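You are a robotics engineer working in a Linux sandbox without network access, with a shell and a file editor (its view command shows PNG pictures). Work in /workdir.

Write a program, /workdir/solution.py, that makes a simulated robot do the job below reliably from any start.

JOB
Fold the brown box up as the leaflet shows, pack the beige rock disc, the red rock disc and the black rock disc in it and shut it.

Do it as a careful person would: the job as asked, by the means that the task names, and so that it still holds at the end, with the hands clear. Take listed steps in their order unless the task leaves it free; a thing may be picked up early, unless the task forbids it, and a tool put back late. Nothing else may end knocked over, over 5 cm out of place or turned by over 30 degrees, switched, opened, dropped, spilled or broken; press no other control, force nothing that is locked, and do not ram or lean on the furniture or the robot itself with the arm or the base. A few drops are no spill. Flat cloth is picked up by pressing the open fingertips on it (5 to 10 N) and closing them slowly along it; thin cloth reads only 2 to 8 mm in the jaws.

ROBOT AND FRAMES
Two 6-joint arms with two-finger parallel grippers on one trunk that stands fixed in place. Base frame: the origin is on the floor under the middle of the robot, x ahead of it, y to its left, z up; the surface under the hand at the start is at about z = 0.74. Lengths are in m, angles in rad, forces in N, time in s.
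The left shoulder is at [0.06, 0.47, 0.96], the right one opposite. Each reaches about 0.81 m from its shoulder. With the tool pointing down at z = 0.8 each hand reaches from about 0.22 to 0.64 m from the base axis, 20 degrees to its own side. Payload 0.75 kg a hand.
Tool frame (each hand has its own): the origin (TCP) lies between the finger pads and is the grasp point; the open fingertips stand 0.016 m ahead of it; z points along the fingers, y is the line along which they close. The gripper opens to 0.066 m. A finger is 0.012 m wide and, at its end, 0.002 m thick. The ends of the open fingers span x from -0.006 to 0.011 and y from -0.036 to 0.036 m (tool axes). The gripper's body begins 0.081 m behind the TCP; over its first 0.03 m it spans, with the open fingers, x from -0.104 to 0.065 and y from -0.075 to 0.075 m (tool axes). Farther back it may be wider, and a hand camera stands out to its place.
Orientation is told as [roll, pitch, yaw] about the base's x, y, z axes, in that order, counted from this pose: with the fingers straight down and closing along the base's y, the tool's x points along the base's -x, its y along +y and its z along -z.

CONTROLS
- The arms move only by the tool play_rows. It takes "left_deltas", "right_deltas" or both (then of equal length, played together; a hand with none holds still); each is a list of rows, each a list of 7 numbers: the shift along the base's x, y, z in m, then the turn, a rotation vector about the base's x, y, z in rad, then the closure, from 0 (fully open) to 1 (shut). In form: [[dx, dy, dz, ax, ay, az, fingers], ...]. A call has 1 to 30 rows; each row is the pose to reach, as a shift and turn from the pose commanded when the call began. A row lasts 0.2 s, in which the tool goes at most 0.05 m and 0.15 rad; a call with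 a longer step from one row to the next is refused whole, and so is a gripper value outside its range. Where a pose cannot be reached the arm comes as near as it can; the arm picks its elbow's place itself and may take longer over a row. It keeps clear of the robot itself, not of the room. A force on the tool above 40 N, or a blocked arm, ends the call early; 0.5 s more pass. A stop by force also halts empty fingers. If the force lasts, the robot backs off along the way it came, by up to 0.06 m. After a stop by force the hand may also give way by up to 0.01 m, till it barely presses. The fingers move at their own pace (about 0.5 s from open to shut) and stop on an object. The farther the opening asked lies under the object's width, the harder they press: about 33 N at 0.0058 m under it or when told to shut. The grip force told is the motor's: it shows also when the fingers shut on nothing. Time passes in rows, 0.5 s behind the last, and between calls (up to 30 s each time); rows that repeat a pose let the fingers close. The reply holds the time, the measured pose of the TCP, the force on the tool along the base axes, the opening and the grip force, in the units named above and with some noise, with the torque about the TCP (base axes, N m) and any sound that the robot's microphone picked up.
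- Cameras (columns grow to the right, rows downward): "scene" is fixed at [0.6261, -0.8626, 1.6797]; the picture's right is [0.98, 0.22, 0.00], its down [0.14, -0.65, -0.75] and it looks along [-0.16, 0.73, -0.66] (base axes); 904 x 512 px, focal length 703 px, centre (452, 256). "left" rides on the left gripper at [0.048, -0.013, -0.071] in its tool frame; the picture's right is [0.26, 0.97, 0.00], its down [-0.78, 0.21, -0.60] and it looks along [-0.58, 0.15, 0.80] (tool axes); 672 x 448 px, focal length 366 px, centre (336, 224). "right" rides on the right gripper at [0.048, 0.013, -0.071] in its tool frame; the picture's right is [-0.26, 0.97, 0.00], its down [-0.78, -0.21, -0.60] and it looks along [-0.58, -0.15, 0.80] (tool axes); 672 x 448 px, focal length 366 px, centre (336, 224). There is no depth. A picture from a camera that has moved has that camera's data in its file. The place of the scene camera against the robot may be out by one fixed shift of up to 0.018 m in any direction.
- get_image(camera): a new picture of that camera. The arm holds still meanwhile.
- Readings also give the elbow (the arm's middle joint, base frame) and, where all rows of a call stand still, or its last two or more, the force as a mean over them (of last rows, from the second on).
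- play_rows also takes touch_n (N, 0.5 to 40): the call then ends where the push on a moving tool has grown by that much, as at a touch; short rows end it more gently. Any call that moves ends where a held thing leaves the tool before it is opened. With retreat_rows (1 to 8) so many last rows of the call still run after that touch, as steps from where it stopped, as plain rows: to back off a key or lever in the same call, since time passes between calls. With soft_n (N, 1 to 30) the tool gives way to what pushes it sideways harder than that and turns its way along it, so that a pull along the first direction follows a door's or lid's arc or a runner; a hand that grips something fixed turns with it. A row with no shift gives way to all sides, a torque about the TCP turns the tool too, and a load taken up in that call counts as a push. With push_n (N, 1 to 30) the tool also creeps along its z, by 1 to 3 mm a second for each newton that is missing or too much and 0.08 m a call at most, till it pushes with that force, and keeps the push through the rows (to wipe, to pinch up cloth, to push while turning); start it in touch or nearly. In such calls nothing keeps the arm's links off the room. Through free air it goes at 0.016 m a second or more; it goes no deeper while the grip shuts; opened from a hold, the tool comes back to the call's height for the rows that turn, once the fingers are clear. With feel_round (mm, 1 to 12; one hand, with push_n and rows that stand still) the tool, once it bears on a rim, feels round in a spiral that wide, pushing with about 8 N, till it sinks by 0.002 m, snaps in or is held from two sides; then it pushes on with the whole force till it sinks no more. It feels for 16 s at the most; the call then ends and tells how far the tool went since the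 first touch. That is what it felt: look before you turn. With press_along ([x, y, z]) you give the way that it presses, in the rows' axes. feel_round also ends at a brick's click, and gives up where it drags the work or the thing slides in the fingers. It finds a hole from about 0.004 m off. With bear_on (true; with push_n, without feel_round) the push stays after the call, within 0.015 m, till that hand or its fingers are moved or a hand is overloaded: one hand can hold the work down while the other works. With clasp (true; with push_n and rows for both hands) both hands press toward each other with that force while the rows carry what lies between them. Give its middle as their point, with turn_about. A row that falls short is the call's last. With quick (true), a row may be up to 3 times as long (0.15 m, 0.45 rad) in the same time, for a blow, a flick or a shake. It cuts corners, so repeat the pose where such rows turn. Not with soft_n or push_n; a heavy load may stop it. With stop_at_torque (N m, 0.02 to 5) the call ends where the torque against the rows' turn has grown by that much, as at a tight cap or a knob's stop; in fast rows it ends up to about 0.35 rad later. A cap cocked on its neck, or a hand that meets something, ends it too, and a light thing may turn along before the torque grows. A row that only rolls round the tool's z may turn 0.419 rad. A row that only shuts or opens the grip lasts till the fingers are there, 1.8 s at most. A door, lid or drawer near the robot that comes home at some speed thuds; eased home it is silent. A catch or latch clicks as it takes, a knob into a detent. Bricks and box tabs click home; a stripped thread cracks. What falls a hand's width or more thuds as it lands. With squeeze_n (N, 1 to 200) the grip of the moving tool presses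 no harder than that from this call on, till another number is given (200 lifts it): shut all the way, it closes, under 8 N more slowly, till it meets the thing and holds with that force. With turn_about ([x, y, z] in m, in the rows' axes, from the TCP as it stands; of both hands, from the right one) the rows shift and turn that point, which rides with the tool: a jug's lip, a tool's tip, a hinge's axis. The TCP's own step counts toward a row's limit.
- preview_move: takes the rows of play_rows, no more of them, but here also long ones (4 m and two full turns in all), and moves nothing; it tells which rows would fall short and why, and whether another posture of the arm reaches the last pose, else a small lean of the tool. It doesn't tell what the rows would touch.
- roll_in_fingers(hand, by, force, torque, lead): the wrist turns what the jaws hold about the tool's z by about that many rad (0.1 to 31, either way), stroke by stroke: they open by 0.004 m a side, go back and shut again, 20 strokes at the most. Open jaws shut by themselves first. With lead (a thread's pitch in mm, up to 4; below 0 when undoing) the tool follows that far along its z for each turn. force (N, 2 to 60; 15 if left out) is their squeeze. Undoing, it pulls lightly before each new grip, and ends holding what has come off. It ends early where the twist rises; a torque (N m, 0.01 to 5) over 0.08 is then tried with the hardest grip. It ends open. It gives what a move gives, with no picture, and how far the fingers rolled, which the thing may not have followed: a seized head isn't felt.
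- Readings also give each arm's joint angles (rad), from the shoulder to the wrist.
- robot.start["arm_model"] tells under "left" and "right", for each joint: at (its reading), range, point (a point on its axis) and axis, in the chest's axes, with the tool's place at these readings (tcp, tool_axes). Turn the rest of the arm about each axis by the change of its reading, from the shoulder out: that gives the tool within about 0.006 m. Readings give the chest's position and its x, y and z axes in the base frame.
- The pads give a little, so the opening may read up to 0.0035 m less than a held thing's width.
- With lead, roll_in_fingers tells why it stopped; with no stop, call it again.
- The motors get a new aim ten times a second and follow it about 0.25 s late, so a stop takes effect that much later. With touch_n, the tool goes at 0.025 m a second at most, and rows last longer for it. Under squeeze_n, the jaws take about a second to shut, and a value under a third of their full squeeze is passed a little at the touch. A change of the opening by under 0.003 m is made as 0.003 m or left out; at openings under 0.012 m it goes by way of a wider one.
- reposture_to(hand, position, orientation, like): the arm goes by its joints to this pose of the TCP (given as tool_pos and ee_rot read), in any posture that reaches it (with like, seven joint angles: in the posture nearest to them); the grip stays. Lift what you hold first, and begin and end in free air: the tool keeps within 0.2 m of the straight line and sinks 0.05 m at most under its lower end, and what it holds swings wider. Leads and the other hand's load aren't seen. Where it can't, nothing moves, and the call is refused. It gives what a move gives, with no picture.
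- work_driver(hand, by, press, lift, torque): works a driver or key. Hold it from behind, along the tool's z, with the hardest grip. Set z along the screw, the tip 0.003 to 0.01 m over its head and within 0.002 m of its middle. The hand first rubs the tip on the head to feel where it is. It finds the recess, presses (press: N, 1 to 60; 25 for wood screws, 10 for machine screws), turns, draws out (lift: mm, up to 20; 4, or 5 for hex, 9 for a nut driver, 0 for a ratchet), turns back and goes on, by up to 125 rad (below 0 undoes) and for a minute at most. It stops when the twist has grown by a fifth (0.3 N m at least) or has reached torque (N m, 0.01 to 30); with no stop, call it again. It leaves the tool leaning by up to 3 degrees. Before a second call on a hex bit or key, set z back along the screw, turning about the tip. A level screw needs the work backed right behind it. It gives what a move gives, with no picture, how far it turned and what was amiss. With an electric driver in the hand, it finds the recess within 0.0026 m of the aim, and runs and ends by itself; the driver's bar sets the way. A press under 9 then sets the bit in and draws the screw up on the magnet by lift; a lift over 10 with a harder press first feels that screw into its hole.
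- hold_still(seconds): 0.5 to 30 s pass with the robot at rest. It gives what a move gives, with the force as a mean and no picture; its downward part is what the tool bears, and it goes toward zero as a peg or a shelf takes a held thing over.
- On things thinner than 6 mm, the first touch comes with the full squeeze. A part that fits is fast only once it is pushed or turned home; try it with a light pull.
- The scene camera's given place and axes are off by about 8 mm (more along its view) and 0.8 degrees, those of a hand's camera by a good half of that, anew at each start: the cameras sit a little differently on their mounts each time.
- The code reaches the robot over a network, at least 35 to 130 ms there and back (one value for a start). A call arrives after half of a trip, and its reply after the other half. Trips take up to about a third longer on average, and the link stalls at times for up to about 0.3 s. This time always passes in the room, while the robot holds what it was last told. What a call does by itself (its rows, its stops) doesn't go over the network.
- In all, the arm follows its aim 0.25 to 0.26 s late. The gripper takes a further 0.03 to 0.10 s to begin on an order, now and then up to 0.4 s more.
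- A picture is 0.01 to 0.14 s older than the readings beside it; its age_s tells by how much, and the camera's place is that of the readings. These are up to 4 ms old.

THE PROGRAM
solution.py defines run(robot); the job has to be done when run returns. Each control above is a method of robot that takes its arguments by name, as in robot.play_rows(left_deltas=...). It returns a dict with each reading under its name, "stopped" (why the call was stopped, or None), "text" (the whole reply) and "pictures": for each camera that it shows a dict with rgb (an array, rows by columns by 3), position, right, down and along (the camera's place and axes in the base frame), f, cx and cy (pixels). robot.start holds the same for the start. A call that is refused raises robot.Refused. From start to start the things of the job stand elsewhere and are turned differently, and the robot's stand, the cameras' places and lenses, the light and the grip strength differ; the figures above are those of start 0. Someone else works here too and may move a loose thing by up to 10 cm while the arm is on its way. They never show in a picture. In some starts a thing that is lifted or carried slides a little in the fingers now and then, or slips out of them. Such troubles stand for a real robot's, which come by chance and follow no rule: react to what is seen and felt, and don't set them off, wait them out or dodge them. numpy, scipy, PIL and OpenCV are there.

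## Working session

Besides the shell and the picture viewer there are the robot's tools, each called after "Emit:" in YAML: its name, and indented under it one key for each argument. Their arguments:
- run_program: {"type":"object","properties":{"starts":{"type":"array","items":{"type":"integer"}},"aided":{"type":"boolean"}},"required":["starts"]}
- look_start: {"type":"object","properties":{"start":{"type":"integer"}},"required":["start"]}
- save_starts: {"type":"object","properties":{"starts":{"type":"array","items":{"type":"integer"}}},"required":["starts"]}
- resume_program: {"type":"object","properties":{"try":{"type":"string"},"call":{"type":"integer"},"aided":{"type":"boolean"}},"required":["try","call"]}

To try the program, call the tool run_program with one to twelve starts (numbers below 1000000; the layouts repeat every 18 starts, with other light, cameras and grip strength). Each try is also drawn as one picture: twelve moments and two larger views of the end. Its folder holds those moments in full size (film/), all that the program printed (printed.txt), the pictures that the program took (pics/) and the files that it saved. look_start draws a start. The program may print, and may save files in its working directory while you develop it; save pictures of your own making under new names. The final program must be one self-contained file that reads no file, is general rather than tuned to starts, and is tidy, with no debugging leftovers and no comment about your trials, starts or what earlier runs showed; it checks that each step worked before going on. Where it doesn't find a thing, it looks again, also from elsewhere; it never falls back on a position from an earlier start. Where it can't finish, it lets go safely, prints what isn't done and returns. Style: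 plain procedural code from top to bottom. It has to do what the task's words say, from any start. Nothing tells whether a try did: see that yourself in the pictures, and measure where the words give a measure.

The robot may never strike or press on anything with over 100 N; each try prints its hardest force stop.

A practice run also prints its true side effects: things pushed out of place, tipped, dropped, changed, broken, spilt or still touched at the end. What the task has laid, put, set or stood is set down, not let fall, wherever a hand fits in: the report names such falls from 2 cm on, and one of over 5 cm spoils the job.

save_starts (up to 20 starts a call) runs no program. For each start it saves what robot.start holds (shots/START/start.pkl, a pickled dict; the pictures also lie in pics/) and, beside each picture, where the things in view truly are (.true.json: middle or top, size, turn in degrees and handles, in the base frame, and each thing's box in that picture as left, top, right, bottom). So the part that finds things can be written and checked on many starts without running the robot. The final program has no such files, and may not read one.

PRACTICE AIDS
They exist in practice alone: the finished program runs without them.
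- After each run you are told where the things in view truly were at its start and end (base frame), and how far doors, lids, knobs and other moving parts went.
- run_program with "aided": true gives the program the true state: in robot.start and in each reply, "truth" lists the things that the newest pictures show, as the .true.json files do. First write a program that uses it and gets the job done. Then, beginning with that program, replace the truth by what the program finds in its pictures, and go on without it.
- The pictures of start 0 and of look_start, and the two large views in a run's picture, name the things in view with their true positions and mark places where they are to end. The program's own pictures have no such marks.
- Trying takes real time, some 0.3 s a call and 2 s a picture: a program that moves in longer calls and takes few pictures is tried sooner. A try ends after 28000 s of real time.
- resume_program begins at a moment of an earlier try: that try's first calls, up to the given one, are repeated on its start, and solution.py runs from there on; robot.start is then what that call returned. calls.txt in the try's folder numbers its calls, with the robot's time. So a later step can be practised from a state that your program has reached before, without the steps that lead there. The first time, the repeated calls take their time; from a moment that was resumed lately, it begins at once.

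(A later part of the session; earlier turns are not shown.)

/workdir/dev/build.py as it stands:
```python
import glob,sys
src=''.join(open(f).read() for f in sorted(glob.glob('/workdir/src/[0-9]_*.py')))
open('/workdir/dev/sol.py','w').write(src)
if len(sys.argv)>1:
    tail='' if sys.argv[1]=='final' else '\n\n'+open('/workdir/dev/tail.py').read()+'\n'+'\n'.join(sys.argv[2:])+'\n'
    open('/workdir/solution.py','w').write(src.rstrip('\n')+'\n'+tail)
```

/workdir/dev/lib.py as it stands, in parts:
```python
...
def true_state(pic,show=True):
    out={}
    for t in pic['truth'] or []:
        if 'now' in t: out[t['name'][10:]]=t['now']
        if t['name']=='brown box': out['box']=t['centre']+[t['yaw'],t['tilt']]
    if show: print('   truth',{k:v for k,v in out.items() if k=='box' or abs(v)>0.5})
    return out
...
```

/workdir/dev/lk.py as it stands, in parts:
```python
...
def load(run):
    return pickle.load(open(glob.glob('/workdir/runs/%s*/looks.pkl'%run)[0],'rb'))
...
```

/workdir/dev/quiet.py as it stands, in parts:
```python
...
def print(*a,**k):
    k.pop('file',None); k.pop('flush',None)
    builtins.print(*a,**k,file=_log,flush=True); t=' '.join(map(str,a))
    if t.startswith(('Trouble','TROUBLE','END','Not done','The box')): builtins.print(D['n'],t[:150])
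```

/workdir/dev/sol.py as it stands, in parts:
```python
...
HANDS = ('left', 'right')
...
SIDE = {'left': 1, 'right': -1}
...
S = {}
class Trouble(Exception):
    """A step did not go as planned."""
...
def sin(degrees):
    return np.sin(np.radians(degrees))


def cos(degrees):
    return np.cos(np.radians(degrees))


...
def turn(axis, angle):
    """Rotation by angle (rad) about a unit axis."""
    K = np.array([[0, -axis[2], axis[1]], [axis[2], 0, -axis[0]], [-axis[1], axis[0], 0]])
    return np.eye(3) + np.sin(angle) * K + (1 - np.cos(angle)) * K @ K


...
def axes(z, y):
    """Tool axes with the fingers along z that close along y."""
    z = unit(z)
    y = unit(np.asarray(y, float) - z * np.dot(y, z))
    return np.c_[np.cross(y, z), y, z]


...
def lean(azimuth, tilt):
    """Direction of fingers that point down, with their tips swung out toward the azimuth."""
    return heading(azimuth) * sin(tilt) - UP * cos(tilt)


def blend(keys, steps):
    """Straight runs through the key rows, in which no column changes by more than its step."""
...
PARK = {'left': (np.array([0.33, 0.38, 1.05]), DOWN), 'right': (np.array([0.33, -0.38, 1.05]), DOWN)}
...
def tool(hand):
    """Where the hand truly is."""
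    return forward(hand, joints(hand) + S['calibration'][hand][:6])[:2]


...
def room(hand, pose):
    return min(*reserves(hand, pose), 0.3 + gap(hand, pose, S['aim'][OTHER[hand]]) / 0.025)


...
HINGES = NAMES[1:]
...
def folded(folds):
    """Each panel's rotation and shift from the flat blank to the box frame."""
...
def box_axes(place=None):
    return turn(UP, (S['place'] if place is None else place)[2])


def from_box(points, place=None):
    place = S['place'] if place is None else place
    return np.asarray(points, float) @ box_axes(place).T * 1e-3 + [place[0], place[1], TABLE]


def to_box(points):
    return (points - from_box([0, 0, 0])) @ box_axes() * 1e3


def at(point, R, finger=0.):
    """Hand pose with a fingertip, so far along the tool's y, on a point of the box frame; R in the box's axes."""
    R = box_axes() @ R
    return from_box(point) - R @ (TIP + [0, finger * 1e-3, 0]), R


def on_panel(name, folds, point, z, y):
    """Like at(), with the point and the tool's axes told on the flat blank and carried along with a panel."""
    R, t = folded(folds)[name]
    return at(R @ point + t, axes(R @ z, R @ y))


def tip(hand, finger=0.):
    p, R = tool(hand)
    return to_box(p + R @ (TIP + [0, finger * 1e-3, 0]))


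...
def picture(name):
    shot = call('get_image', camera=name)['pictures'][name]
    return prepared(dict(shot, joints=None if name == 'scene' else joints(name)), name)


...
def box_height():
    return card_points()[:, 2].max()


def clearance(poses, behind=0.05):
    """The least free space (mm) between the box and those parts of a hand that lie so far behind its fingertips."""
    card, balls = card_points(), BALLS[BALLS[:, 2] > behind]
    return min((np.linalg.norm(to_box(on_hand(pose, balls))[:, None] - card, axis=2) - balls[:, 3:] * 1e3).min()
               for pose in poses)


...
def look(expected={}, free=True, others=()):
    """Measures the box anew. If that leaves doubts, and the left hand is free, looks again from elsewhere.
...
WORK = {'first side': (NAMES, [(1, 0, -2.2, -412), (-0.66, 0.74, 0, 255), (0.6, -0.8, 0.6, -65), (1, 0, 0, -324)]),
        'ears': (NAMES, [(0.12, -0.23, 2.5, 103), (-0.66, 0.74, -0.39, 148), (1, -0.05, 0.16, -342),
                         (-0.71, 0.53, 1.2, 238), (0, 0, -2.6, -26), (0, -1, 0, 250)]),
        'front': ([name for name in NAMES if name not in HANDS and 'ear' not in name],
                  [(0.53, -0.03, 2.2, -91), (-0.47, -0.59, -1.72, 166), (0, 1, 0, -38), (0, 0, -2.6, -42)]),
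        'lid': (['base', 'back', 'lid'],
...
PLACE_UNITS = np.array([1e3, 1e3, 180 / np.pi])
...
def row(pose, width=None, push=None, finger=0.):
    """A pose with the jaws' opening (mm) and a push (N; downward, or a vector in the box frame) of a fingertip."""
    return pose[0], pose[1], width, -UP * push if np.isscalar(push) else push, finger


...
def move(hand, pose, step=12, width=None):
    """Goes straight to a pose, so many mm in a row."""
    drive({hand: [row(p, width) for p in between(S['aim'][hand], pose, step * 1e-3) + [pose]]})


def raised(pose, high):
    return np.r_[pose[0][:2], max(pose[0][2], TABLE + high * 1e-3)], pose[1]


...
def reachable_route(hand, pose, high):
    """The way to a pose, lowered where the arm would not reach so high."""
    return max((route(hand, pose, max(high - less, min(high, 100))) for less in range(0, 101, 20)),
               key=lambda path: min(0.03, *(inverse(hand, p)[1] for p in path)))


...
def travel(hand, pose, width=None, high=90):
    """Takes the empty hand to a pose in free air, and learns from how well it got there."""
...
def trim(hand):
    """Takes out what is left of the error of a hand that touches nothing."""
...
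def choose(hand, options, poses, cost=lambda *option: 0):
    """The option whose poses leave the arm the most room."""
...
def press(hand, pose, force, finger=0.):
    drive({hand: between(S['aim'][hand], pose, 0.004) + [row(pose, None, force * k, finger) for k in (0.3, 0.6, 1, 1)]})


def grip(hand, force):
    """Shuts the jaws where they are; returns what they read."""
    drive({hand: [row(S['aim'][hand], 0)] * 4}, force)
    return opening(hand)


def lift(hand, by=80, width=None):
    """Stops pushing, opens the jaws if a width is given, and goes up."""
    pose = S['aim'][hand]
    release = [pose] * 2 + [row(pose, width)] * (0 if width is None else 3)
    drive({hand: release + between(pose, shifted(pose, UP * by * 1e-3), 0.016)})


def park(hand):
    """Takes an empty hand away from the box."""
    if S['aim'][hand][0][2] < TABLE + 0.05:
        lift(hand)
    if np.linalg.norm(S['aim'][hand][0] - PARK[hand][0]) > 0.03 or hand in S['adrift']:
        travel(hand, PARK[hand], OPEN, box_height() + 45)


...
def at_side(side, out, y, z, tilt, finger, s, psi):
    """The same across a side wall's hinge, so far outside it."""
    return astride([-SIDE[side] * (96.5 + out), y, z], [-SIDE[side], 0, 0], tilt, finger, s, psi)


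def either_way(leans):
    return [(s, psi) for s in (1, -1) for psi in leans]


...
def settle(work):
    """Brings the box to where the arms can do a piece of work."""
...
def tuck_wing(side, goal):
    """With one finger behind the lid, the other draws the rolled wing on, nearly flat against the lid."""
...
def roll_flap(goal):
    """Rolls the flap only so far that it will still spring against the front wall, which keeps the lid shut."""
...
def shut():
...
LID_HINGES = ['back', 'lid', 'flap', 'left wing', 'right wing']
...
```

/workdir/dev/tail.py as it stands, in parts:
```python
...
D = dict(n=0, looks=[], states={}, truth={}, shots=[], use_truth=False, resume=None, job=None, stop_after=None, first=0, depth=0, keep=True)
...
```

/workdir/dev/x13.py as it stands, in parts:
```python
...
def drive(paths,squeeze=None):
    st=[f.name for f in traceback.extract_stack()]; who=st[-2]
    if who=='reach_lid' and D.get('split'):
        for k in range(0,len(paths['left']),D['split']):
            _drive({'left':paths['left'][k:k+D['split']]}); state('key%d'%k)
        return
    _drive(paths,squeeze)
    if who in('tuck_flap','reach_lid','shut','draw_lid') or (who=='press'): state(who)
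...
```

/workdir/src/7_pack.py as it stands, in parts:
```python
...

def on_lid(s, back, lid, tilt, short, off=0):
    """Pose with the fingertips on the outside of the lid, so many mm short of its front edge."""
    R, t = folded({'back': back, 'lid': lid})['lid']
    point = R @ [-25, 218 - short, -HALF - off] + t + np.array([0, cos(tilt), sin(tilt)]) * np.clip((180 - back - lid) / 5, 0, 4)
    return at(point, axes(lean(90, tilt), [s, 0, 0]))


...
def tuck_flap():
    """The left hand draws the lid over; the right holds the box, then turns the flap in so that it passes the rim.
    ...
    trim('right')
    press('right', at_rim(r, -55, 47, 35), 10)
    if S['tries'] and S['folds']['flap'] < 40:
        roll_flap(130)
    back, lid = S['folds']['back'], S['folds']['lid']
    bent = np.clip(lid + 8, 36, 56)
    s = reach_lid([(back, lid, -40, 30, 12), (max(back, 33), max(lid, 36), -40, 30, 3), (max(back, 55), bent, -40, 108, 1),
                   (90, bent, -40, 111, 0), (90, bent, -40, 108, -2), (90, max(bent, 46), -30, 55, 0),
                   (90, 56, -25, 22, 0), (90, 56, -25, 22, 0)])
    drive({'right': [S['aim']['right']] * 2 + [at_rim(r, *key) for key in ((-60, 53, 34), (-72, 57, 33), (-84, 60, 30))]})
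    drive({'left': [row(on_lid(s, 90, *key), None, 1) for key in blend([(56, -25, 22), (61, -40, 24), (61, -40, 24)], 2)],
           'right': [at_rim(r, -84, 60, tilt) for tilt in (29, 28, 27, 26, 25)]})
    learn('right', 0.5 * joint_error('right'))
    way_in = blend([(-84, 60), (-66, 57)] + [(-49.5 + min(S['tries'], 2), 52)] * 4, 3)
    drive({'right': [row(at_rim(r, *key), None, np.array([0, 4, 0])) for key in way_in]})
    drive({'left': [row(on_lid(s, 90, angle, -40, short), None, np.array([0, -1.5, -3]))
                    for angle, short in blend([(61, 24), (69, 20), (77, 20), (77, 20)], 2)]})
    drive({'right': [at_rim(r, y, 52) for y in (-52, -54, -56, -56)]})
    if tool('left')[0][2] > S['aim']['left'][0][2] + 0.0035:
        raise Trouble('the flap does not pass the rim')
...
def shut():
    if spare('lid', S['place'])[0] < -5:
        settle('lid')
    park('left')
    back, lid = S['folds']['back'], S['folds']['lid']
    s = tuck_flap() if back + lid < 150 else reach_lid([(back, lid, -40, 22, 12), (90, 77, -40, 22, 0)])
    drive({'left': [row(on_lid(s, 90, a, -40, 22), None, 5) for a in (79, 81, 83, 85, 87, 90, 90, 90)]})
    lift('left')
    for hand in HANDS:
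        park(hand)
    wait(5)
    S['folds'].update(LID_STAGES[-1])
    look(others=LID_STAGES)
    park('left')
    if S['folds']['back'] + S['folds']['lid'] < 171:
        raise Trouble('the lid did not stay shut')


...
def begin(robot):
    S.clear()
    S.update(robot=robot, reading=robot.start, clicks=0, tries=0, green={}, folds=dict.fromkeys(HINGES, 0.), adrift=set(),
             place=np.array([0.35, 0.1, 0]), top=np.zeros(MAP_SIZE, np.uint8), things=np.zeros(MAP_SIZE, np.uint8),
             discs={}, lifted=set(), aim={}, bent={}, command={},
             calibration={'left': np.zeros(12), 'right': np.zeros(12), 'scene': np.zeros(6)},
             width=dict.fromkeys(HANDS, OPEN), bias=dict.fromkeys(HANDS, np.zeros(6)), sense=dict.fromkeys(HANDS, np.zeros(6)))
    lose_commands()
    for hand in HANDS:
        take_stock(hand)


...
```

```bash
cd /workdir; cp -r src dev/src_v4; python3 - <<'EOF'
p='/workdir/src/7_pack.py'; s=open(p).read()
s=s.replace('''def on_lid(s, back''','''def ease_out(side):
    """Nudges a side wall outward, so that the lid's wing passes inside it. The loose box slides before that does harm."""
    def pose(s, psi, out, z):
        return at_side(side, out, -5, z, 0, -15, s, psi)

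    keys = [(-11, 65), (-11, 35), (-11, 35), (-5, 35), (0, 35), (4, 35), (4, 35), (-11, 35), (-11, 90)]
    way = choose('left', either_way(range(-30, 31, 10)), lambda *way: [pose(*way, *key) for key in keys],
                 lambda s, psi: 0.02 * abs(psi) + 0.2 * max(15 - clearance([pose(s, psi, *keys[1])]), 0))
    travel('left', pose(*way, *keys[0]), 30, box_height() + 35)
    trim('left')
    drive({'left': [pose(*way, *key) for key in blend(keys, [6, 10])]})
    look()


def on_lid(s, back''',1)
s=s.replace('''                   (90, 56, -25, 22, 0), (90, 56, -25, 22, 0)])
''','''                   (90, 56, -25, 22, 0), (90, 56, -25, 22, 0)])
    if np.linalg.norm(tool('left')[0] - S['aim']['left'][0]) > 0.014:
        raise Trouble('a wing does not pass its side wall')
''',1)
s=s.replace('''        settle('lid')
    park('left')
    back, lid = S['folds']['back'], S['folds']['lid']
    s = tuck_flap() if''','''        settle('lid')
    if S['folds']['back'] + S['folds']['lid'] < 100:
        park('right')
        for side in HANDS if S['tries'] else ['left']:
            ease_out(side)
    park('left')
    back, lid = S['folds']['back'], S['folds']['lid']
    s = tuck_flap() if''',1)
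open(p,'w').write(s)
EOF
grep -h "reach_lid" runs/15[08]_start*/log.txt runs/141_start*/log.txt | cut -c1-190 | head -20; python3 dev/build.py dev "$(cat dev/x13.py)"
```

```text
   450 reach_lid [82.7, 65.6, 61.3] slid [-6.6 -4.5  0.4] edge [-60.   87.8] l [-18.4  -5.8  94.6] [2. 0. 3.]
   556 reach_lid [89.3, 55.1, 59.3] slid [ 8.4  3.  -0.5] edge [-62.2  97.8] l [-30.8 -10.4  97.2] [-2.  3.  8.]
   432 reach_lid [84.7, 62.7, 61.7] slid [-5.5 -3.6  0.1] edge [-60.7  89.7] l [-19.5  -6.2  95.1] [0. 1. 3.]
   466 reach_lid [90.6, 53.3, 59.5] slid [ 8.4  2.  -0.3] edge [-62.7  98.7] l [-29.8  -8.7  97.6] [-4.  3.  1.]
   454 reach_lid [90.6, 52.8, 62.0] slid [-5.5 -4.9  0.3] edge [-61.6  98.4] l [-17.4  -3.4  98.1] [-4.  2.  0.]
   484 reach_lid [86.0, 59.6, 62.4] slid [-6.4 -3.4  0.2] edge [-60.   93.4] l [-17.3  -5.3  96.6] [-1.  1. -3.]
   454 reach_lid [90.6, 52.7, 61.4] slid [ 2.  -0.7  0.2] edge [-61.7  99. ] l [-24.1  -4.5  96.9] [-6.  4.  2.]
   484 reach_lid [86.6, 59.1, 62.3] slid [ 2.  -0.8  0.4] edge [-60.6  93.2] l [-26.   -6.9  96.6] [-1.  1. -2.]
   435 reach_lid [90.6, 53.5, 61.0] slid [-6.  -7.   0.7] edge [-62.5  97.5] l [-19.5  -0.4  95.9] [-0.  1. -3.]
   465 reach_lid [85.0, 61.1, 62.3] slid [-6.4 -6.4  0.6] edge [-59.7  92.3] l [-17.2  -2.2  96.4] [ 0.  1. -2.]
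   413 reach_lid [90.6, 53.2, 61.2] slid [0.9 2.7 0.6] edge [-62.2  98. ] l [-23.8  -9.4  97.3] [-5.  3.  2.]
   469 reach_lid [90.6, 53.1, 61.2] slid [ 0.4 -2.2 -0.1] edge [-62.1  98.2] l [-23.7  -4.4  97.2] [-5.  3.  1.]
```

Emit:
resume_program:
  try: "163_start484"
  call: 470
  aided: true

```text
start 484: the program ran to its end; ended at 989 s after 11 calls; force stops 0; side effects: none; picture: runs/167_start484/film.png
truly, at the start (base frame, m): brown box middle [0.324, 0.105, 0.741], turned -54.0 degrees; rock disc middle [0.413, -0.121, 0.753], turned -152.0 degrees; brown box inside top [0.325, 0.106, 0.743], turned -54.0 degrees; rock disc middle [0.467, -0.179, 0.753], turned -137.0 degrees; rock disc middle [0.521, -0.238, 0.753], turned -122.0 degrees; brown box back wall middle [0.391, 0.154, 0.741], turned to -0.0 degrees (shut 90.0, open 0.0); brown box lid middle [0.455, 0.199, 0.741], turned to -0.0 degrees (shut 90.0, open 0.0); brown box left back ear middle [0.322, 0.249, 0.741], turned to 0.0 degrees (shut 90.0, open 0.0); brown box right back ear middle [0.46, 0.058, 0.741], turned to 0.0 degrees (shut 90.0, open 0.0); brown box left lid wing middle [0.394, 0.288, 0.741], turned to 0.0 degrees (shut 90.0, open 0.0); brown box left side middle [0.255, 0.201, 0.741], turned to 0.0 degrees (shut 90.0, open 0.0); brown box right lid wing middle [0.52, 0.114, 0.741], turned to 0.0 degrees (shut 90.0, open 0.0); brown box right side middle [0.393, 0.009, 0.741], turned to 0.0 degrees (shut 90.0, open 0.0); brown box lid flap middle [0.514, 0.243, 0.741], turned to 0.0 degrees (shut 90.0, open 0.0); brown box front wall middle [0.257, 0.056, 0.741], turned to -0.0 degrees (shut 90.0, open 0.0); brown box wall top middle [0.236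, 0.041, 0.741], turned to -0.0 degrees (shut 90.0, open 0.0)
truly, at the end (base frame, m): brown box middle [0.306, 0.095, 0.741], turned -26.0 degrees; rock disc middle [0.268, 0.135, 0.752], turned 172.0 degrees; brown box inside top [0.307, 0.096, 0.743], turned -26.0 degrees; rock disc middle [0.363, 0.089, 0.752], turned -107.0 degrees; rock disc middle [0.313, 0.106, 0.752], turned -85.0 degrees; brown box lid flap middle [0.384, 0.254, 0.851], turned to 61.1 degrees (shut 90.0, open 0.0); brown box left lid wing middle [0.282, 0.255, 0.808], turned to 88.7 degrees (shut 90.0, open 0.0); brown box lid middle [0.369, 0.222, 0.795], turned to 26.9 degrees (shut 90.0, open 0.0); brown box right lid wing middle [0.447, 0.174, 0.808], turned to 91.4 degrees (shut 90.0, open 0.0); brown box left back ear middle [0.267, 0.179, 0.762], turned to 89.3 degrees (shut 90.0, open 0.0); brown box back wall middle [0.342, 0.168, 0.748], turned to 18.1 degrees (shut 90.0, open 0.0); brown box left side middle [0.22, 0.137, 0.763], turned to 91.6 degrees (shut 90.0, open 0.0); disc tray middle [0.468, -0.179, 0.744], turned -137.0 degrees; brown box right back ear middle [0.397, 0.116, 0.763], turned to 86.4 degrees (shut 90.0, open 0.0); brown box wall top middle [0.28, 0.042, 0.785], turned to 88.1 degrees (shut 90.0, open 0.0); brown box right side middle [0.393, 0.052, 0.763], turned to 89.0 degrees (shut 90.0, open 0.0)
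truly, parts that move: brown box back wall turns from 90 (shut) to 0 (open) degrees: -0 at the start, -0 to 18.1 on the way, 18.1 at the end; brown box lid turns from 90 (shut) to 0 (open) degrees: -0 at the start, -0 to 26.9 on the way, 26.9 at the end; brown box left back ear turns from 90 (shut) to 0 (open) degrees: 0 at the start, 0 to 89.3 on the way, 89.3 at the end; brown box right back ear turns from 90 (shut) to 0 (open) degrees: 0 at the start, 0 to 86.4 on the way, 86.4 at the end; brown box left lid wing turns from 90 (shut) to 0 (open) degrees: 0 at the start, 0 to 88.7 on the way, 88.7 at the end; brown box left side turns from 90 (shut) to 0 (open) degrees: 0 at the start, 0 to 91.6 on the way, 91.6 at the end; brown box right lid wing turns from 90 (shut) to 0 (open) degrees: 0 at the start, 0 to 91.4 on the way, 91.4 at the end; brown box right side turns from 90 (shut) to 0 (open) degrees: 0 at the start, 0 to 89 on the way, 89 at the end
    7 look moved [ 7.7  0.7 -0.2] err [ 7.7  0.7 -0.2] top 88, front 89, inner 91, right 89, left 92, right back ear 86, left back ear 89, flap 61, back 18, right wing 91, lid 27 cpu 0.4
7 t=982 shut()
Trouble while shutting the box: the left arm has no room to work here
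8 t=986 withdraw()
END calls 11 t 989.2
```

```bash
cd /workdir; python3 - <<'EOF'
import re
p='/workdir/src/7_pack.py'; s=open(p).read()
a=s.index('def ease_out'); b=s.index('def on_lid')
s=s[:a]+'''def ease_out(side):
    """Nudges a side wall outward, so that the lid's wing passes inside it. The loose box slides before that does harm."""
    def pose(s, veer, tilt, x, z):
        return at([sx * x, 0, z], turn([1, 0, 0], np.radians(veer)) @ axes(lean(90 - 90 * sx, tilt), [0, s, 0]))

    sx, keys = -SIDE[side], [(76, 65), (76, 34), (76, 34), (93, 34), (93, 34), (76, 34), (76, 90)]
    way = choose('left', product((1, -1), (-10, 0, 10, 20), (10, 20, 30)), lambda *way: [pose(*way, *key) for key in keys],
                 lambda s, veer, tilt: 0.02 * abs(veer) + 0.2 * max(15 - clearance([pose(s, veer, tilt, *keys[1])]), 0))
    travel('left', pose(*way, *keys[0]), 20, box_height() + 35)
    trim('left')
    drive({'left': [pose(*way, *key) for key in blend(keys, [5, 10])]})
    look()


'''+s[b:]
s=s.replace("[0]) > 0.014:","[0]) > 0.011:")
open(p,'w').write(s)
EOF
python3 dev/build.py; cat > dev/t440.py <<'EOF'
import sys,pickle; sys.path.insert(0,'/workdir/dev')
import sol; from sol import *
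S.update(pickle.load(open('/workdir/runs/165_start484/states.pkl','rb'))[40])
class Done(Exception): pass
_ch=sol.choose
def ch(hand,options,poses,cost):
    w=_ch(hand,options,poses,cost); P=poses(*w)
    r=min(room(hand,p) for p in reachable_route(hand,P[0],box_height()+35))
    raise Done(w,round(min(room(hand,p) for p in P),2),round(clearance(P+[raised(P[0],h) for h in (100,130,160)])),round(r,2))
sol.choose=ch
rng=np.random.default_rng(0)
pl=np.c_[rng.uniform(240,460,6000),rng.uniform(0,260,6000),rng.uniform(-55,-10,6000)]
m=(np.c_[pl,np.ones(len(pl))]@np.transpose(WORK['lid'][1])).min(1)
pl=pl[m>-5][:30]
for p in pl:
    S['place']=p/PLACE_UNITS; out=[]
    for f in ((18,27,61),(52,35,80)):
        S['folds']=dict.fromkeys(HINGES,90.); S['folds'].update(zip(('back','lid','flap'),f))
        for side in HANDS:
            if f[0]==18 and side=='right': continue
            S['aim']=dict(PARK)
            try: ease_out(side)
            except Done as e: out.append(' '.join(map(str,e.args)))
            except Trouble: out.append('NONE')
    print(p.round(),' | '.join(out))
EOF
python3 dev/t440.py
```

```text
[246. 169. -39.] NONE | NONE | (1, 20, 10) 2.05 17 3.87
[267. 154. -37.] NONE | NONE | (1, 20, 10) 3.29 17 5.05
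[388.  52. -15.] (1, 0, 30) 3.97 23 4.84 | (1, 20, 10) 4.67 16 5.3 | (1, 20, 20) 1.2 12 1.43
[258. 152. -53.] (1, -10, 30) 0.24 21 0.76 | (1, -10, 30) 0.24 -2 0.76 | (1, 20, 10) 1.48 17 3.64
[293. 112. -31.] (1, 0, 30) 1.06 23 1.73 | (1, 0, 30) 1.06 -14 1.73 | (1, 20, 10) 5.1 17 6.67
[253. 150. -41.] NONE | NONE | (1, 20, 10) 2.22 17 4.09
[273. 149. -40.] (1, 0, 30) 0.34 23 0.97 | (1, 0, 30) 0.34 -14 0.97 | (1, 20, 10) 3.3 17 5.15
[339. 135. -35.] (1, 0, 30) 3.46 23 4.12 | (1, 20, 10) 1.42 16 3.4 | (1, 20, 10) 5.92 17 6.32
[260. 146. -47.] (1, -10, 30) 0.02 21 0.6 | (1, -10, 30) 0.02 -2 0.6 | (1, 20, 10) 2.01 17 4.05
[337. 116. -31.] (1, 0, 30) 3.25 23 3.93 | (1, 20, 10) 1.43 16 3.26 | (1, 20, 10) 6.1 17 6.84
[341.  27. -17.] (1, 0, 30) 3.29 23 3.98 | (1, 20, 10) 2.29 16 3.54 | (1, 20, 20) 1.56 12 1.79
[349.  99. -23.] (1, 0, 30) 3.74 23 4.43 | (1, 20, 10) 2.38 16 3.89 | (1, 20, 10) 4.44 17 6.23
[299. 105. -14.] (1, 0, 30) 1.15 23 1.85 | (1, 20, 20) 0.88 10 1.77 | (1, 20, 10) 6.32 17 7.58
[359. 101. -26.] (1, 0, 30) 4.24 23 4.93 | (1, 20, 10) 2.69 16 4.34 | (1, 20, 10) 4.33 17 6.16
[244. 179. -27.] NONE | NONE | (1, 20, 10) 3.02 17 4.45
[255. 154. -26.] NONE | NONE | (1, 20, 10) 3.7 17 5.08
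[293. 164. -44.] (1, 0, 30) 1.52 23 2.13 | (1, 0, 30) 1.52 -14 2.13 | (1, 20, 10) 3.92 17 5.23
[290. 107. -39.] (1, 0, 30) 1.14 23 1.78 | (1, 0, 30) 1.14 -14 1.78 | (1, 20, 10) 4.22 17 6.04
[363.  44. -15.] (1, 0, 30) 4.39 23 5.08 | (1, 20, 10) 3.48 16 4.69 | (1, 20, 20) 1.85 12 2.24
[378. 108. -21.] (1, 0, 30) 5.14 23 5.83 | (1, 20, 10) 3.91 16 5.33 | (1, 20, 10) 3.66 17 5.0
[321.  82. -17.] (1, 0, 30) 2.29 23 2.99 | (1, 20, 10) 1.28 16 2.55 | (1, 20, 10) 4.33 17 6.03
[272. 140. -31.] (1, 0, 30) 0.03 23 0.69 | (1, 0, 30) 0.03 -14 0.69 | (1, 20, 10) 4.06 17 5.63
[249. 154. -14.] NONE | NONE | (1, 20, 10) 4.5 17 5.47
[257. 202. -53.] (1, -10, 30) 0.19 21 0.7 | (1, -10, 30) 0.19 -2 0.7 | (1, 20, 10) 1.41 17 3.58
[253. 148. -16.] NONE | NONE | (1, 20, 10) 4.54 17 5.55
[348. 101. -27.] (1, 0, 30) 3.7 23 4.39 | (1, 20, 10) 2.11 16 3.79 | (1, 20, 10) 4.76 17 6.56
[308.  88. -17.] (1, 0, 30) 1.62 23 2.32 | (-1, 20, 20) 0.97 12 1.91 | (1, 20, 10) 5.2 17 6.83
[310.  70. -15.] (1, 0, 30) 1.7 23 2.39 | (-1, 20, 20) 1.14 12 2.03 | (1, 20, 10) 4.02 17 5.35
[327.  52. -18.] (1, 0, 30) 2.58 23 3.28 | (1, 20, 10) 1.54 16 2.83 | (1, 20, 10) 1.89 17 1.66
[254. 157. -52.] NONE | NONE | (1, 20, 10) 1.31 17 3.46
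```

```bash
cd /workdir; python3 - <<'EOF'
import re
p='/workdir/src/7_pack.py'; s=open(p).read()
a=s.index('def ease_out'); b=s.index('def on_lid')
s=s[:a]+'''def ease_out(side):
    """Nudges a side wall outward, so that the lid's wing passes inside it. The loose box slides before that does harm."""
    def pose(s, veer, tilt, y, x, z):
        return at([sx * x, y, z], turn([1, 0, 0], np.radians(veer)) @ axes(lean(90 - 90 * sx, tilt), [0, s, 0]))

    sx, keys = -SIDE[side], [(76, 65), (76, 34), (76, 34), (93, 34), (93, 34), (76, 34), (76, 90)]
    way = choose('left', product((1, -1), (-10, 0, 10, 20), (10, 20, 30), (-20, 0, 20)),
                 lambda *way: [pose(*way, *key) for key in keys],
                 lambda *way: 0.02 * (abs(way[1]) + abs(way[3])) + 0.2 * max(15 - clearance([pose(*way, *keys[1])]), 0))
    travel('left', pose(*way, *keys[0]), 20, box_height() + 35)
    trim('left')
    drive({'left': [pose(*way, *key) for key in blend(keys, [5, 10])]})
    look()


'''+s[b:]
s=s.replace('''    if S['folds']['back'] + S['folds']['lid'] < 100:
        park('right')
        for side in HANDS if S['tries'] else ['left']:
            ease_out(side)
''','''    while S['tight']:
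        park('right')
        ease_out(S['tight'].pop())
''')
s=s.replace('''        raise Trouble('a wing does not pass its side wall')''','''        S['tight'] = list(HANDS)
        raise Trouble('a wing does not pass its side wall')''')
s=s.replace("discs={}, lifted=set(), aim={}","discs={}, lifted=set(), tight=['left'], aim={}")
open(p,'w').write(s)
EOF
python3 dev/build.py dev "$(cat dev/x13.py)"; python3 dev/t440.py | head -16
```

```text
[246. 169. -39.] NONE | NONE | (1, 20, 10, 0) 2.05 17 3.87
[267. 154. -37.] (1, 0, 30, 20) 0.56 26 1.21 | (1, 0, 30, 20) 0.56 -8 1.21 | (1, 20, 10, 0) 3.29 17 5.05
[388.  52. -15.] (1, 0, 30, 0) 3.97 23 4.84 | (1, 20, 10, 0) 4.67 16 5.3 | (1, 10, 20, -20) 2.47 22 2.59
[258. 152. -53.] (1, -10, 30, 20) 1.04 20 1.55 | (1, 0, 30, 20) 0.82 -8 1.45 | (1, 20, 10, 0) 1.48 17 3.64
[293. 112. -31.] (1, 0, 30, 0) 1.06 23 1.73 | (1, -10, 30, -20) 0.5 -13 1.23 | (1, 20, 10, 0) 5.1 17 6.67
[253. 150. -41.] (1, 0, 30, 20) 0.02 26 0.65 | (1, 0, 30, 20) 0.02 -8 0.65 | (1, 20, 10, 0) 2.22 17 4.09
[273. 149. -40.] (1, 0, 30, 20) 0.99 26 1.62 | (1, 0, 30, 20) 0.99 -8 1.62 | (1, 20, 10, 0) 3.3 17 5.15
[339. 135. -35.] (1, 0, 30, 0) 3.46 23 4.12 | (1, 20, 10, 0) 1.42 16 3.4 | (1, 20, 10, 0) 5.92 17 6.32
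[260. 146. -47.] (1, -10, 30, 20) 0.76 20 1.33 | (1, 0, 30, 20) 0.67 -8 1.28 | (1, 20, 10, 0) 2.01 17 4.05
[337. 116. -31.] (1, 0, 30, 0) 3.25 23 3.93 | (1, 20, 10, 0) 1.43 16 3.26 | (1, 20, 10, 0) 6.1 17 6.84
[341.  27. -17.] (1, 0, 30, 0) 3.29 23 3.98 | (1, 20, 10, 0) 2.29 16 3.54 | (1, 10, 20, -20) 2.82 22 3.06
[349.  99. -23.] (1, 0, 30, 0) 3.74 23 4.43 | (1, 20, 10, 0) 2.38 16 3.89 | (1, 20, 10, 0) 4.44 17 6.23
[299. 105. -14.] (1, 0, 30, 0) 1.15 23 1.85 | (1, 0, 30, -20) 0.9 3 1.6 | (1, 20, 10, 0) 6.32 17 7.58
[359. 101. -26.] (1, 0, 30, 0) 4.24 23 4.93 | (1, 20, 10, 0) 2.69 16 4.34 | (1, 20, 10, 0) 4.33 17 6.16
[244. 179. -27.] NONE | NONE | (1, 20, 10, 0) 3.02 17 4.45
[255. 154. -26.] NONE | NONE | (1, 20, 10, 0) 3.7 17 5.08
```

Emit:
resume_program:
  try: "163_start484"
  call: 470
  aided: true

```text
start 484: the program ran to its end; ended at 1042 s after 34 calls; force stops 0; side effects: none; picture: runs/168_start484/film.png
truly, at the start (base frame, m): brown box middle [0.324, 0.105, 0.741], turned -54.0 degrees; rock disc middle [0.413, -0.121, 0.753], turned -152.0 degrees; brown box inside top [0.325, 0.106, 0.743], turned -54.0 degrees; rock disc middle [0.467, -0.179, 0.753], turned -137.0 degrees; rock disc middle [0.521, -0.238, 0.753], turned -122.0 degrees; brown box back wall middle [0.391, 0.154, 0.741], turned to -0.0 degrees (shut 90.0, open 0.0); brown box lid middle [0.455, 0.199, 0.741], turned to -0.0 degrees (shut 90.0, open 0.0); brown box left back ear middle [0.322, 0.249, 0.741], turned to 0.0 degrees (shut 90.0, open 0.0); brown box right back ear middle [0.46, 0.058, 0.741], turned to 0.0 degrees (shut 90.0, open 0.0); brown box left lid wing middle [0.394, 0.288, 0.741], turned to 0.0 degrees (shut 90.0, open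 0.0); brown box left side middle [0.255, 0.201, 0.741], turned to 0.0 degrees (shut 90.0, open 0.0); brown box right lid wing middle [0.52, 0.114, 0.741], turned to 0.0 degrees (shut 90.0, open 0.0); brown box right side middle [0.393, 0.009, 0.741], turned to 0.0 degrees (shut 90.0, open 0.0); brown box lid flap middle [0.514, 0.243, 0.741], turned to 0.0 degrees (shut 90.0, open 0.0); brown box front wall middle [0.257, 0.056, 0.741], turned to -0.0 degrees (shut 90.0, open 0.0); brown box wall top middle [0.236, 0.041, 0.741], turned to -0.0 degrees (shut 90.0, open 0.0)
truly, at the end (base frame, m): brown box middle [0.303, 0.092, 0.741], turned -24.0 degrees; rock disc middle [0.265, 0.133, 0.752], turned 173.0 degrees; brown box inside top [0.304, 0.094, 0.743], turned -24.0 degrees; rock disc middle [0.361, 0.089, 0.752], turned -106.0 degrees; rock disc middle [0.31, 0.105, 0.752], turned -84.0 degrees; brown box lid flap middle [0.341, 0.176, 0.896], turned to 61.1 degrees (shut 90.0, open 0.0); brown box left lid wing middle [0.253, 0.206, 0.835], turned to 87.5 degrees (shut 90.0, open 0.0); brown box lid middle [0.344, 0.182, 0.83], turned to 33.4 degrees (shut 90.0, open 0.0); brown box right lid wing middle [0.421, 0.13, 0.835], turned to 91.4 degrees (shut 90.0, open 0.0); brown box left back ear middle [0.262, 0.174, 0.762], turned to 92.0 degrees (shut 90.0, open 0.0); brown box back wall middle [0.334, 0.161, 0.758], turned to 48.5 degrees (shut 90.0, open 0.0); brown box left side middle [0.216, 0.132, 0.763], turned to 91.6 degrees (shut 90.0, open 0.0); brown box right back ear middle [0.394, 0.117, 0.763], turned to 86.4 degrees (shut 90.0, open 0.0); disc tray middle [0.468, -0.179, 0.744], turned -137.0 degrees; brown box wall top middle [0.279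, 0.039, 0.785], turned to 88.1 degrees (shut 90.0, open 0.0); brown box right side middle [0.391, 0.052, 0.763], turned to 89.1 degrees (shut 90.0, open 0.0)
truly, parts that move: brown box back wall turns from 90 (shut) to 0 (open) degrees: -0 at the start, -0 to 90.6 on the way, 48.5 at the end; brown box lid turns from 90 (shut) to 0 (open) degrees: -0 at the start, -0 to 46 on the way, 33.4 at the end; brown box left back ear turns from 90 (shut) to 0 (open) degrees: 0 at the start, 0 to 92 on the way, 92 at the end; brown box right back ear turns from 90 (shut) to 0 (open) degrees: 0 at the start, 0 to 87.5 on the way, 86.4 at the end; brown box left lid wing turns from 90 (shut) to 0 (open) degrees: 0 at the start, 0 to 88.7 on the way, 87.5 at the end; brown box left side turns from 90 (shut) to 0 (open) degrees: 0 at the start, 0 to 91.6 on the way, 91.6 at the end; brown box right lid wing turns from 90 (shut) to 0 (open) degrees: 0 at the start, 0 to 91.4 on the way, 91.4 at the end; brown box right side turns from 90 (shut) to 0 (open) degrees: 0 at the start, 0 to 89.1 on the way, 89.1 at the end
    7 look moved [ 7.7  0.7 -0.2] err [ 7.7  0.7 -0.2] top 88, front 89, inner 91, right 89, left 92, right back ear 86, left back ear 89, flap 61, back 18, right wing 91, lid 27 cpu 0.4
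7 t=982 shut()
    15 look moved [-0.3  0.4 -0.1] err [ 7.9  0.7 -0.1] left wing 89 cpu 0.4
22 press [18, 27, 61, 89, 91] slid [-6.8 -4.2  0.1] edge [175. 128.] l [266. 296.] [1. 0.] r [-52.  48.] [ 2. 14.] d [1.3 1.8]
27 reach_lid [89, 46, 61, 88, 91] slid [-7.1 -5.9  0.9] edge [-52. 116.] l [17. 96.] [15.  8.] r [-55.  47.] [-12.  23.] d [20.6  1.1]
Trouble while shutting the box: a wing does not pass its side wall
27 t=1027 withdraw()
END calls 34 t 1042.1
```

```bash
cd /workdir; cat > dev/x14.py <<'EOF'
def st(who):
    D['truth']={}; picture('scene'); picture('left'); pl,f=true_state(); F=D['F']; F.update(f)
    print(D['n'],who,[F.get(k) for k in ('left','left back ear','left front ear','front','top','inner','left wing')],'slid',np.r_[to_box(from_box([0,0,0],pl))[:2],np.degrees(pl[2]-S['place'][2])],tip('left'),(np.array(S['reading']['left_ft_force'])@box_axes()).round())
def job():
    S['loose']=LID_HINGES; look(free=False); park('right')
    def pose(x,z): return at([-x,0,z],axes(lean(180,30),[0,1,0]))
    travel('left',pose(76,65),20,box_height()+35); trim('left'); move('left',pose(76,34)); st('down')
    for x in (90,94,98,104):
        move('left',pose(x,34),4); st(x)
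        if x>90: move('left',pose(78,34),4); st('back')
D['job']=job
EOF
python3 dev/build.py dev "$(cat dev/x13.py)" "$(cat dev/x14.py)"
```

```text
(no output)
```

Emit:
resume_program:
  try: "163_start484"
  call: 470
  aided: true

```text
start 484: the program ran to its end; ended at 1008 s after 36 calls; force stops 0; side effects: none; picture: runs/169_start484/film.png
truly, at the start (base frame, m): brown box middle [0.324, 0.105, 0.741], turned -54.0 degrees; rock disc middle [0.413, -0.121, 0.753], turned -152.0 degrees; brown box inside top [0.325, 0.106, 0.743], turned -54.0 degrees; rock disc middle [0.467, -0.179, 0.753], turned -137.0 degrees; rock disc middle [0.521, -0.238, 0.753], turned -122.0 degrees; brown box back wall middle [0.391, 0.154, 0.741], turned to -0.0 degrees (shut 90.0, open 0.0); brown box lid middle [0.455, 0.199, 0.741], turned to -0.0 degrees (shut 90.0, open 0.0); brown box left back ear middle [0.322, 0.249, 0.741], turned to 0.0 degrees (shut 90.0, open 0.0); brown box right back ear middle [0.46, 0.058, 0.741], turned to 0.0 degrees (shut 90.0, open 0.0); brown box left lid wing middle [0.394, 0.288, 0.741], turned to 0.0 degrees (shut 90.0, open 0.0); brown box left side middle [0.255, 0.201, 0.741], turned to 0.0 degrees (shut 90.0, open 0.0); brown box right lid wing middle [0.52, 0.114, 0.741], turned to 0.0 degrees (shut 90.0, open 0.0); brown box right side middle [0.393, 0.009, 0.741], turned to 0.0 degrees (shut 90.0, open 0.0); brown box lid flap middle [0.514, 0.243, 0.741], turned to 0.0 degrees (shut 90.0, open 0.0); brown box front wall middle [0.257, 0.056, 0.741], turned to -0.0 degrees (shut 90.0, open 0.0); brown box wall top middle [0.236, 0.041, 0.741], turned to -0.0 degrees (shut 90.0, open 0.0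)
truly, at the end (base frame, m): brown box middle [0.295, 0.1, 0.741], turned -27.0 degrees; rock disc middle [0.258, 0.142, 0.752], turned 171.0 degrees; brown box inside top [0.295, 0.102, 0.743], turned -27.0 degrees; rock disc middle [0.352, 0.094, 0.752], turned -108.0 degrees; rock disc middle [0.302, 0.112, 0.752], turned -86.0 degrees; brown box left side middle [0.209, 0.144, 0.763], turned to 91.6 degrees (shut 90.0, open 0.0); brown box left back ear middle [0.258, 0.185, 0.762], turned to 89.3 degrees (shut 90.0, open 0.0); brown box wall top middle [0.268, 0.048, 0.785], turned to 88.1 degrees (shut 90.0, open 0.0); brown box inner wall middle [0.27, 0.052, 0.764], turned to 91.0 degrees (shut 90.0, open 0.0); brown box front wall middle [0.266, 0.045, 0.763], turned to 89.3 degrees (shut 90.0, open 0.0); brown box back wall middle [0.332, 0.173, 0.748], turned to 17.0 degrees (shut 90.0, open 0.0); brown box right back ear middle [0.386, 0.12, 0.763], turned to 86.4 degrees (shut 90.0, open 0.0); brown box left lid wing middle [0.274, 0.262, 0.807], turned to 88.7 degrees (shut 90.0, open 0.0); brown box right side middle [0.381, 0.056, 0.763], turned to 89.0 degrees (shut 90.0, open 0.0); brown box lid middle [0.36, 0.228, 0.793], turned to 27.0 degrees (shut 90.0, open 0.0); brown box lid flap middle [0.377, 0.26, 0.849], turned to 61.1 degrees (shut 90.0, open 0.0)
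truly, parts that move: brown box back wall turns from 90 (shut) to 0 (open) degrees: -0 at the start, -0 to 18.1 on the way, 17 at the end; brown box lid turns from 90 (shut) to 0 (open) degrees: -0 at the start, -0 to 27 on the way, 27 at the end; brown box left back ear turns from 90 (shut) to 0 (open) degrees: 0 at the start, 0 to 89.3 on the way, 89.3 at the end; brown box right back ear turns from 90 (shut) to 0 (open) degrees: 0 at the start, 0 to 86.4 on the way, 86.4 at the end; brown box left lid wing turns from 90 (shut) to 0 (open) degrees: 0 at the start, 0 to 88.7 on the way, 88.7 at the end; brown box left side turns from 90 (shut) to 0 (open) degrees: 0 at the start, 0 to 91.6 on the way, 91.6 at the end; brown box right lid wing turns from 90 (shut) to 0 (open) degrees: 0 at the start, 0 to 91.4 on the way, 91.4 at the end; brown box right side turns from 90 (shut) to 0 (open) degrees: 0 at the start, 0 to 89 on the way, 89 at the end
    7 look moved [ 7.7  0.7 -0.2] err [ 7.7  0.7 -0.2] top 88, front 89, inner 91, right 89, left 92, right back ear 86, left back ear 89, flap 61, back 18, right wing 91, lid 27 cpu 0.4
15 down [91.6, 89.3, 89.6, 89.3, 88.1, 91.0, 88.7] slid [-6.6 -4.   0.2] [-74.8   1.   34.5] [ 0. -1.  2.]
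18 90 [91.6, 89.3, 89.6, 89.3, 88.1, 91.0, 88.7] slid [-6.6 -4.   0.2] [-87.9  -0.2  34.6] [ 7. -4. -3.]
21 94 [91.6, 89.3, 89.6, 89.3, 88.1, 91.0, 88.7] slid [-9.1 -3.9 -0.1] [-91.1   1.6  35. ] [ 6. -2. -4.]
24 back [91.6, 89.3, 89.6, 89.3, 88.1, 91.0, 88.7] slid [-9.1 -3.8 -0.2] [-76.8   0.3  34.2] [-5.  2.  2.]
27 98 [91.6, 89.3, 89.6, 89.3, 88.1, 91.0, 88.7] slid [-12.1  -4.1  -0.3] [-94.    0.9  35. ] [ 8. -3. -4.]
30 back [91.6, 89.3, 89.6, 89.3, 88.1, 91.0, 88.7] slid [-12.2  -3.9  -0.5] [-75.7  -0.5  33.8] [-5.  2.  2.]
33 104 [91.6, 89.3, 89.6, 89.3, 88.1, 91.0, 88.7] slid [-18.6  -4.   -0.8] [-100.3    0.4   35.4] [ 6. -2. -3.]
36 back [91.6, 89.3, 89.6, 89.3, 88.1, 91.0, 88.7] slid [-19.   -4.2  -1. ] [-76.5   0.3  34.3] [-5.  3.  2.]
END calls 36 t 1008.2
```

```bash
cd /workdir; cat > dev/x15.py <<'EOF'
def st(who):
    D['truth']={}; picture('scene'); picture('left'); pl,f=true_state(); F=D['F']; F.update(f)
    print(D['n'],who,[F.get(k) for k in ('left','back','lid','flap','left wing')],'slid',None if pl is None else np.r_[to_box(from_box([0,0,0],pl))[:2],np.degrees(pl[2]-S['place'][2])],tip('left'),(np.array(S['reading']['left_ft_force'])@box_axes()).round())
def job():
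    S['loose']=LID_HINGES; look(free=False); park('right')
    R,t=folded(S['folds'])['lid']; y,z=(R@[0,185,22]+t)[1:]
    def pose(x,up=0): return at([-x,y,z+up],axes(lean(0,22),[0,1,0]))
    travel('left',pose(112,25),10,box_height()+35); trim('left'); move('left',pose(112)); st('down')
    for x in (96,91):
        move('left',pose(x),4); st(x)
        move('left',pose(112),2.5); st('back')
    lift('left'); look(); S['tight']=[]
    shut(); print('SHUT')
D['job']=job
EOF
python3 dev/build.py dev "$(cat dev/x13.py)" "$(cat dev/x15.py)"
```

```text
(no output)
```

Emit:
resume_program:
  try: "163_start484"
  call: 470
  aided: true

```text
start 484: the program ran to its end; ended at 1035 s after 42 calls; force stops 0; side effects: disc box roll is still touched; disc box lid is still touched; picture: runs/170_start484/film.png
truly, at the start (base frame, m): brown box middle [0.324, 0.105, 0.741], turned -54.0 degrees; rock disc middle [0.413, -0.121, 0.753], turned -152.0 degrees; brown box inside top [0.325, 0.106, 0.743], turned -54.0 degrees; rock disc middle [0.467, -0.179, 0.753], turned -137.0 degrees; rock disc middle [0.521, -0.238, 0.753], turned -122.0 degrees; brown box back wall middle [0.391, 0.154, 0.741], turned to -0.0 degrees (shut 90.0, open 0.0); brown box lid middle [0.455, 0.199, 0.741], turned to -0.0 degrees (shut 90.0, open 0.0); brown box left back ear middle [0.322, 0.249, 0.741], turned to 0.0 degrees (shut 90.0, open 0.0); brown box right back ear middle [0.46, 0.058, 0.741], turned to 0.0 degrees (shut 90.0, open 0.0); brown box left lid wing middle [0.394, 0.288, 0.741], turned to 0.0 degrees (shut 90.0, open 0.0); brown box left side middle [0.255, 0.201, 0.741], turned to 0.0 degrees (shut 90.0, open 0.0); brown box right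 lid wing middle [0.52, 0.114, 0.741], turned to 0.0 degrees (shut 90.0, open 0.0); brown box right side middle [0.393, 0.009, 0.741], turned to 0.0 degrees (shut 90.0, open 0.0); brown box lid flap middle [0.514, 0.243, 0.741], turned to 0.0 degrees (shut 90.0, open 0.0); brown box front wall middle [0.257, 0.056, 0.741], turned to -0.0 degrees (shut 90.0, open 0.0); brown box wall top middle [0.236, 0.041, 0.741], turned to -0.0 degrees (shut 90.0, open 0.0)
truly, at the end (base frame, m): brown box middle [0.308, 0.094, 0.745], turned -28.0 degrees; rock disc middle [0.271, 0.135, 0.757], turned 170.0 degrees; brown box inside top [0.309, 0.096, 0.747], turned -28.0 degrees; rock disc middle [0.365, 0.086, 0.757], turned -109.0 degrees; rock disc middle [0.315, 0.105, 0.757], turned -87.0 degrees; brown box lid middle [0.316, 0.109, 0.83], turned to 46.5 degrees (shut 90.0, open 0.0); brown box wall top middle [0.28, 0.041, 0.785], turned to 88.1 degrees (shut 90.0, open 0.0); brown box front wall middle [0.279, 0.039, 0.763], turned to 90.8 degrees (shut 90.0, open 0.0); brown box inner wall middle [0.282, 0.045, 0.764], turned to 91.0 degrees (shut 90.0, open 0.0); brown box lid flap middle [0.289, 0.057, 0.861], turned to 61.1 degrees (shut 90.0, open 0.0); brown box left lid wing middle [0.229, 0.142, 0.82], turned to 88.2 degrees (shut 90.0, open 0.0); brown box right lid wing middle [0.391, 0.055, 0.819], turned to 91.4 degrees (shut 90.0, open 0.0); brown box right side middle [0.393, 0.047, 0.767], turned to 89.1 degrees (shut 90.0, open 0.0); brown box back wall middle [0.337, 0.148, 0.771], turned to 88.7 degrees (shut 90.0, open 0.0); brown box left back ear middle [0.272, 0.178, 0.77], turned to 89.5 degrees (shut 90.0, open 0.0); brown box left side middle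 [0.223, 0.138, 0.767], turned to 91.6 degrees (shut 90.0, open 0.0)
truly, parts that move: brown box back wall turns from 90 (shut) to 0 (open) degrees: -0 at the start, -0 to 88.7 on the way, 88.7 at the end; brown box lid turns from 90 (shut) to 0 (open) degrees: -0 at the start, -0 to 46.7 on the way, 46.5 at the end; brown box left back ear turns from 90 (shut) to 0 (open) degrees: 0 at the start, 0 to 89.5 on the way, 89.5 at the end; brown box right back ear turns from 90 (shut) to 0 (open) degrees: 0 at the start, 0 to 87.4 on the way, 87.4 at the end; brown box left lid wing turns from 90 (shut) to 0 (open) degrees: 0 at the start, 0 to 93.2 on the way, 88.2 at the end; brown box left side turns from 90 (shut) to 0 (open) degrees: 0 at the start, 0 to 91.6 on the way, 91.6 at the end; brown box right lid wing turns from 90 (shut) to 0 (open) degrees: 0 at the start, 0 to 91.4 on the way, 91.4 at the end; brown box right side turns from 90 (shut) to 0 (open) degrees: 0 at the start, 0 to 89.1 on the way, 89.1 at the end
    7 look moved [ 7.7  0.7 -0.2] err [ 7.7  0.7 -0.2] top 88, front 89, inner 91, right 89, left 92, right back ear 86, left back ear 89, flap 61, back 18, right wing 91, lid 27 cpu 0.4
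15 down [91.6, 18.1, 26.9, 61.1, 88.7] slid [-6.5 -3.9  0.3] [-111.   143.4   86.6] [ 1. -1.  3.]
18 96 [91.6, 17.8, 26.9, 61.1, 91.3] slid [-5.7 -3.1 -0.7] [-95.5 142.8  86.1] [-3.  1. -0.]
21 back [91.6, 17.7, 26.9, 61.1, 88.9] slid [-5.7 -3.1 -0.7] [-108.6  142.    90. ] [ 5. -1. -3.]
24 91 [91.6, 17.0, 26.9, 61.1, 93.2] slid [-4.1 -2.4 -2.3] [-89.7 142.5  86.5] [-4.  1.  1.]
27 back [91.6, 17.0, 26.9, 61.1, 88.9] slid [-4.1 -2.4 -2.3] [-107.9  142.3   90. ] [ 5. -1. -3.]
    30 look moved [ 3.2 -0.  -2.1] err [8.  0.4 0.2] left wing 89 cpu 0.4
37 press [17, 27, 61, 89, 91] slid [-6.8 -4.  -0.1] edge [177. 126.] l [260. 293.] [ 0. -2.] r [-53.  48.] [-2. 14.] d [ 0.9 -0.5]
42 reach_lid [89, 47, 61, 88, 91] slid [-7.1 -5.1  0.2] edge [-51. 116.] l [17. 97.] [13.  5.] r [-54.  47.] [-12.  22.] d [21.6  2.5]
TROUBLE a wing does not pass its side wall
END calls 42 t 1034.6
```

```bash
cd /workdir; cat > dev/x16.py <<'EOF'
def st(who):
    D['truth']={}; picture('scene'); picture('left'); pl,f=true_state(); F=D['F']; F.update(f); S['folds'].update(f)
    print(D['n'],who,[F.get(k) for k in ('left','back','lid','flap','left wing','right wing')])
def job():
    S['loose']=LID_HINGES; look(free=False); park('right')
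    def at_rim(s, y, z, tilt=25): return at([45, y, z], axes(lean(90, tilt), [s, 0, 0]))
    r, = choose('right', [(1,), (-1,)], lambda s: [at_rim(s, -55, z, 35) for z in (47, 77)], lambda s: 0.5 * (at_rim(s, -55, 47, 35)[1][2, 0] > 0))
    travel('right', at_rim(r, -57, 59, 35), 50, 80); trim('right'); press('right', at_rim(r, -57, 47, 35), 14)
    start = S['folds']['back'], S['folds']['lid'], S['folds']['flap']
    def pose(s, back, lid, flap, r=18):
        return on_panel('flap', {'back': back, 'lid': lid, 'flap': flap}, [-10, 218 + r, 0], [sin(15), -cos(15), 0], [0, 0, s])
    end=45,30,0
    keys=blend([start,(60,30,10),(86,45,-50),(86,45,-50),(86,45,-50),end,end],5.5)
    s,=choose('left', [(1,), (-1,)], lambda s: [pose(s, *start, 63)] + [pose(s, *key) for key in keys] + [pose(s, *end, 68)])
    travel('left', pose(s, *start, 63), 40, 200); trim('left'); move('left', pose(s, *start)); grip('left',25)
    drive({'left': [pose(s, *key) for key in keys] + [row(pose(s, *end, r), 26) for r in (18, 18, 18, 28, 43, 68)]})
    st('unbent'); look(); 
    for side,goal in (('left',173),('right',176)):
        tuck_wing(side,goal); st(goal)
    roll_flap(130); st('flap'); lift('right'); park('left'); look(); S['tight']=[]
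    shut(); print('SHUT')
D['job']=job
EOF
python3 dev/build.py dev "$(cat dev/x13.py)" "$(cat dev/x16.py)"
```

```text
(no output)
```

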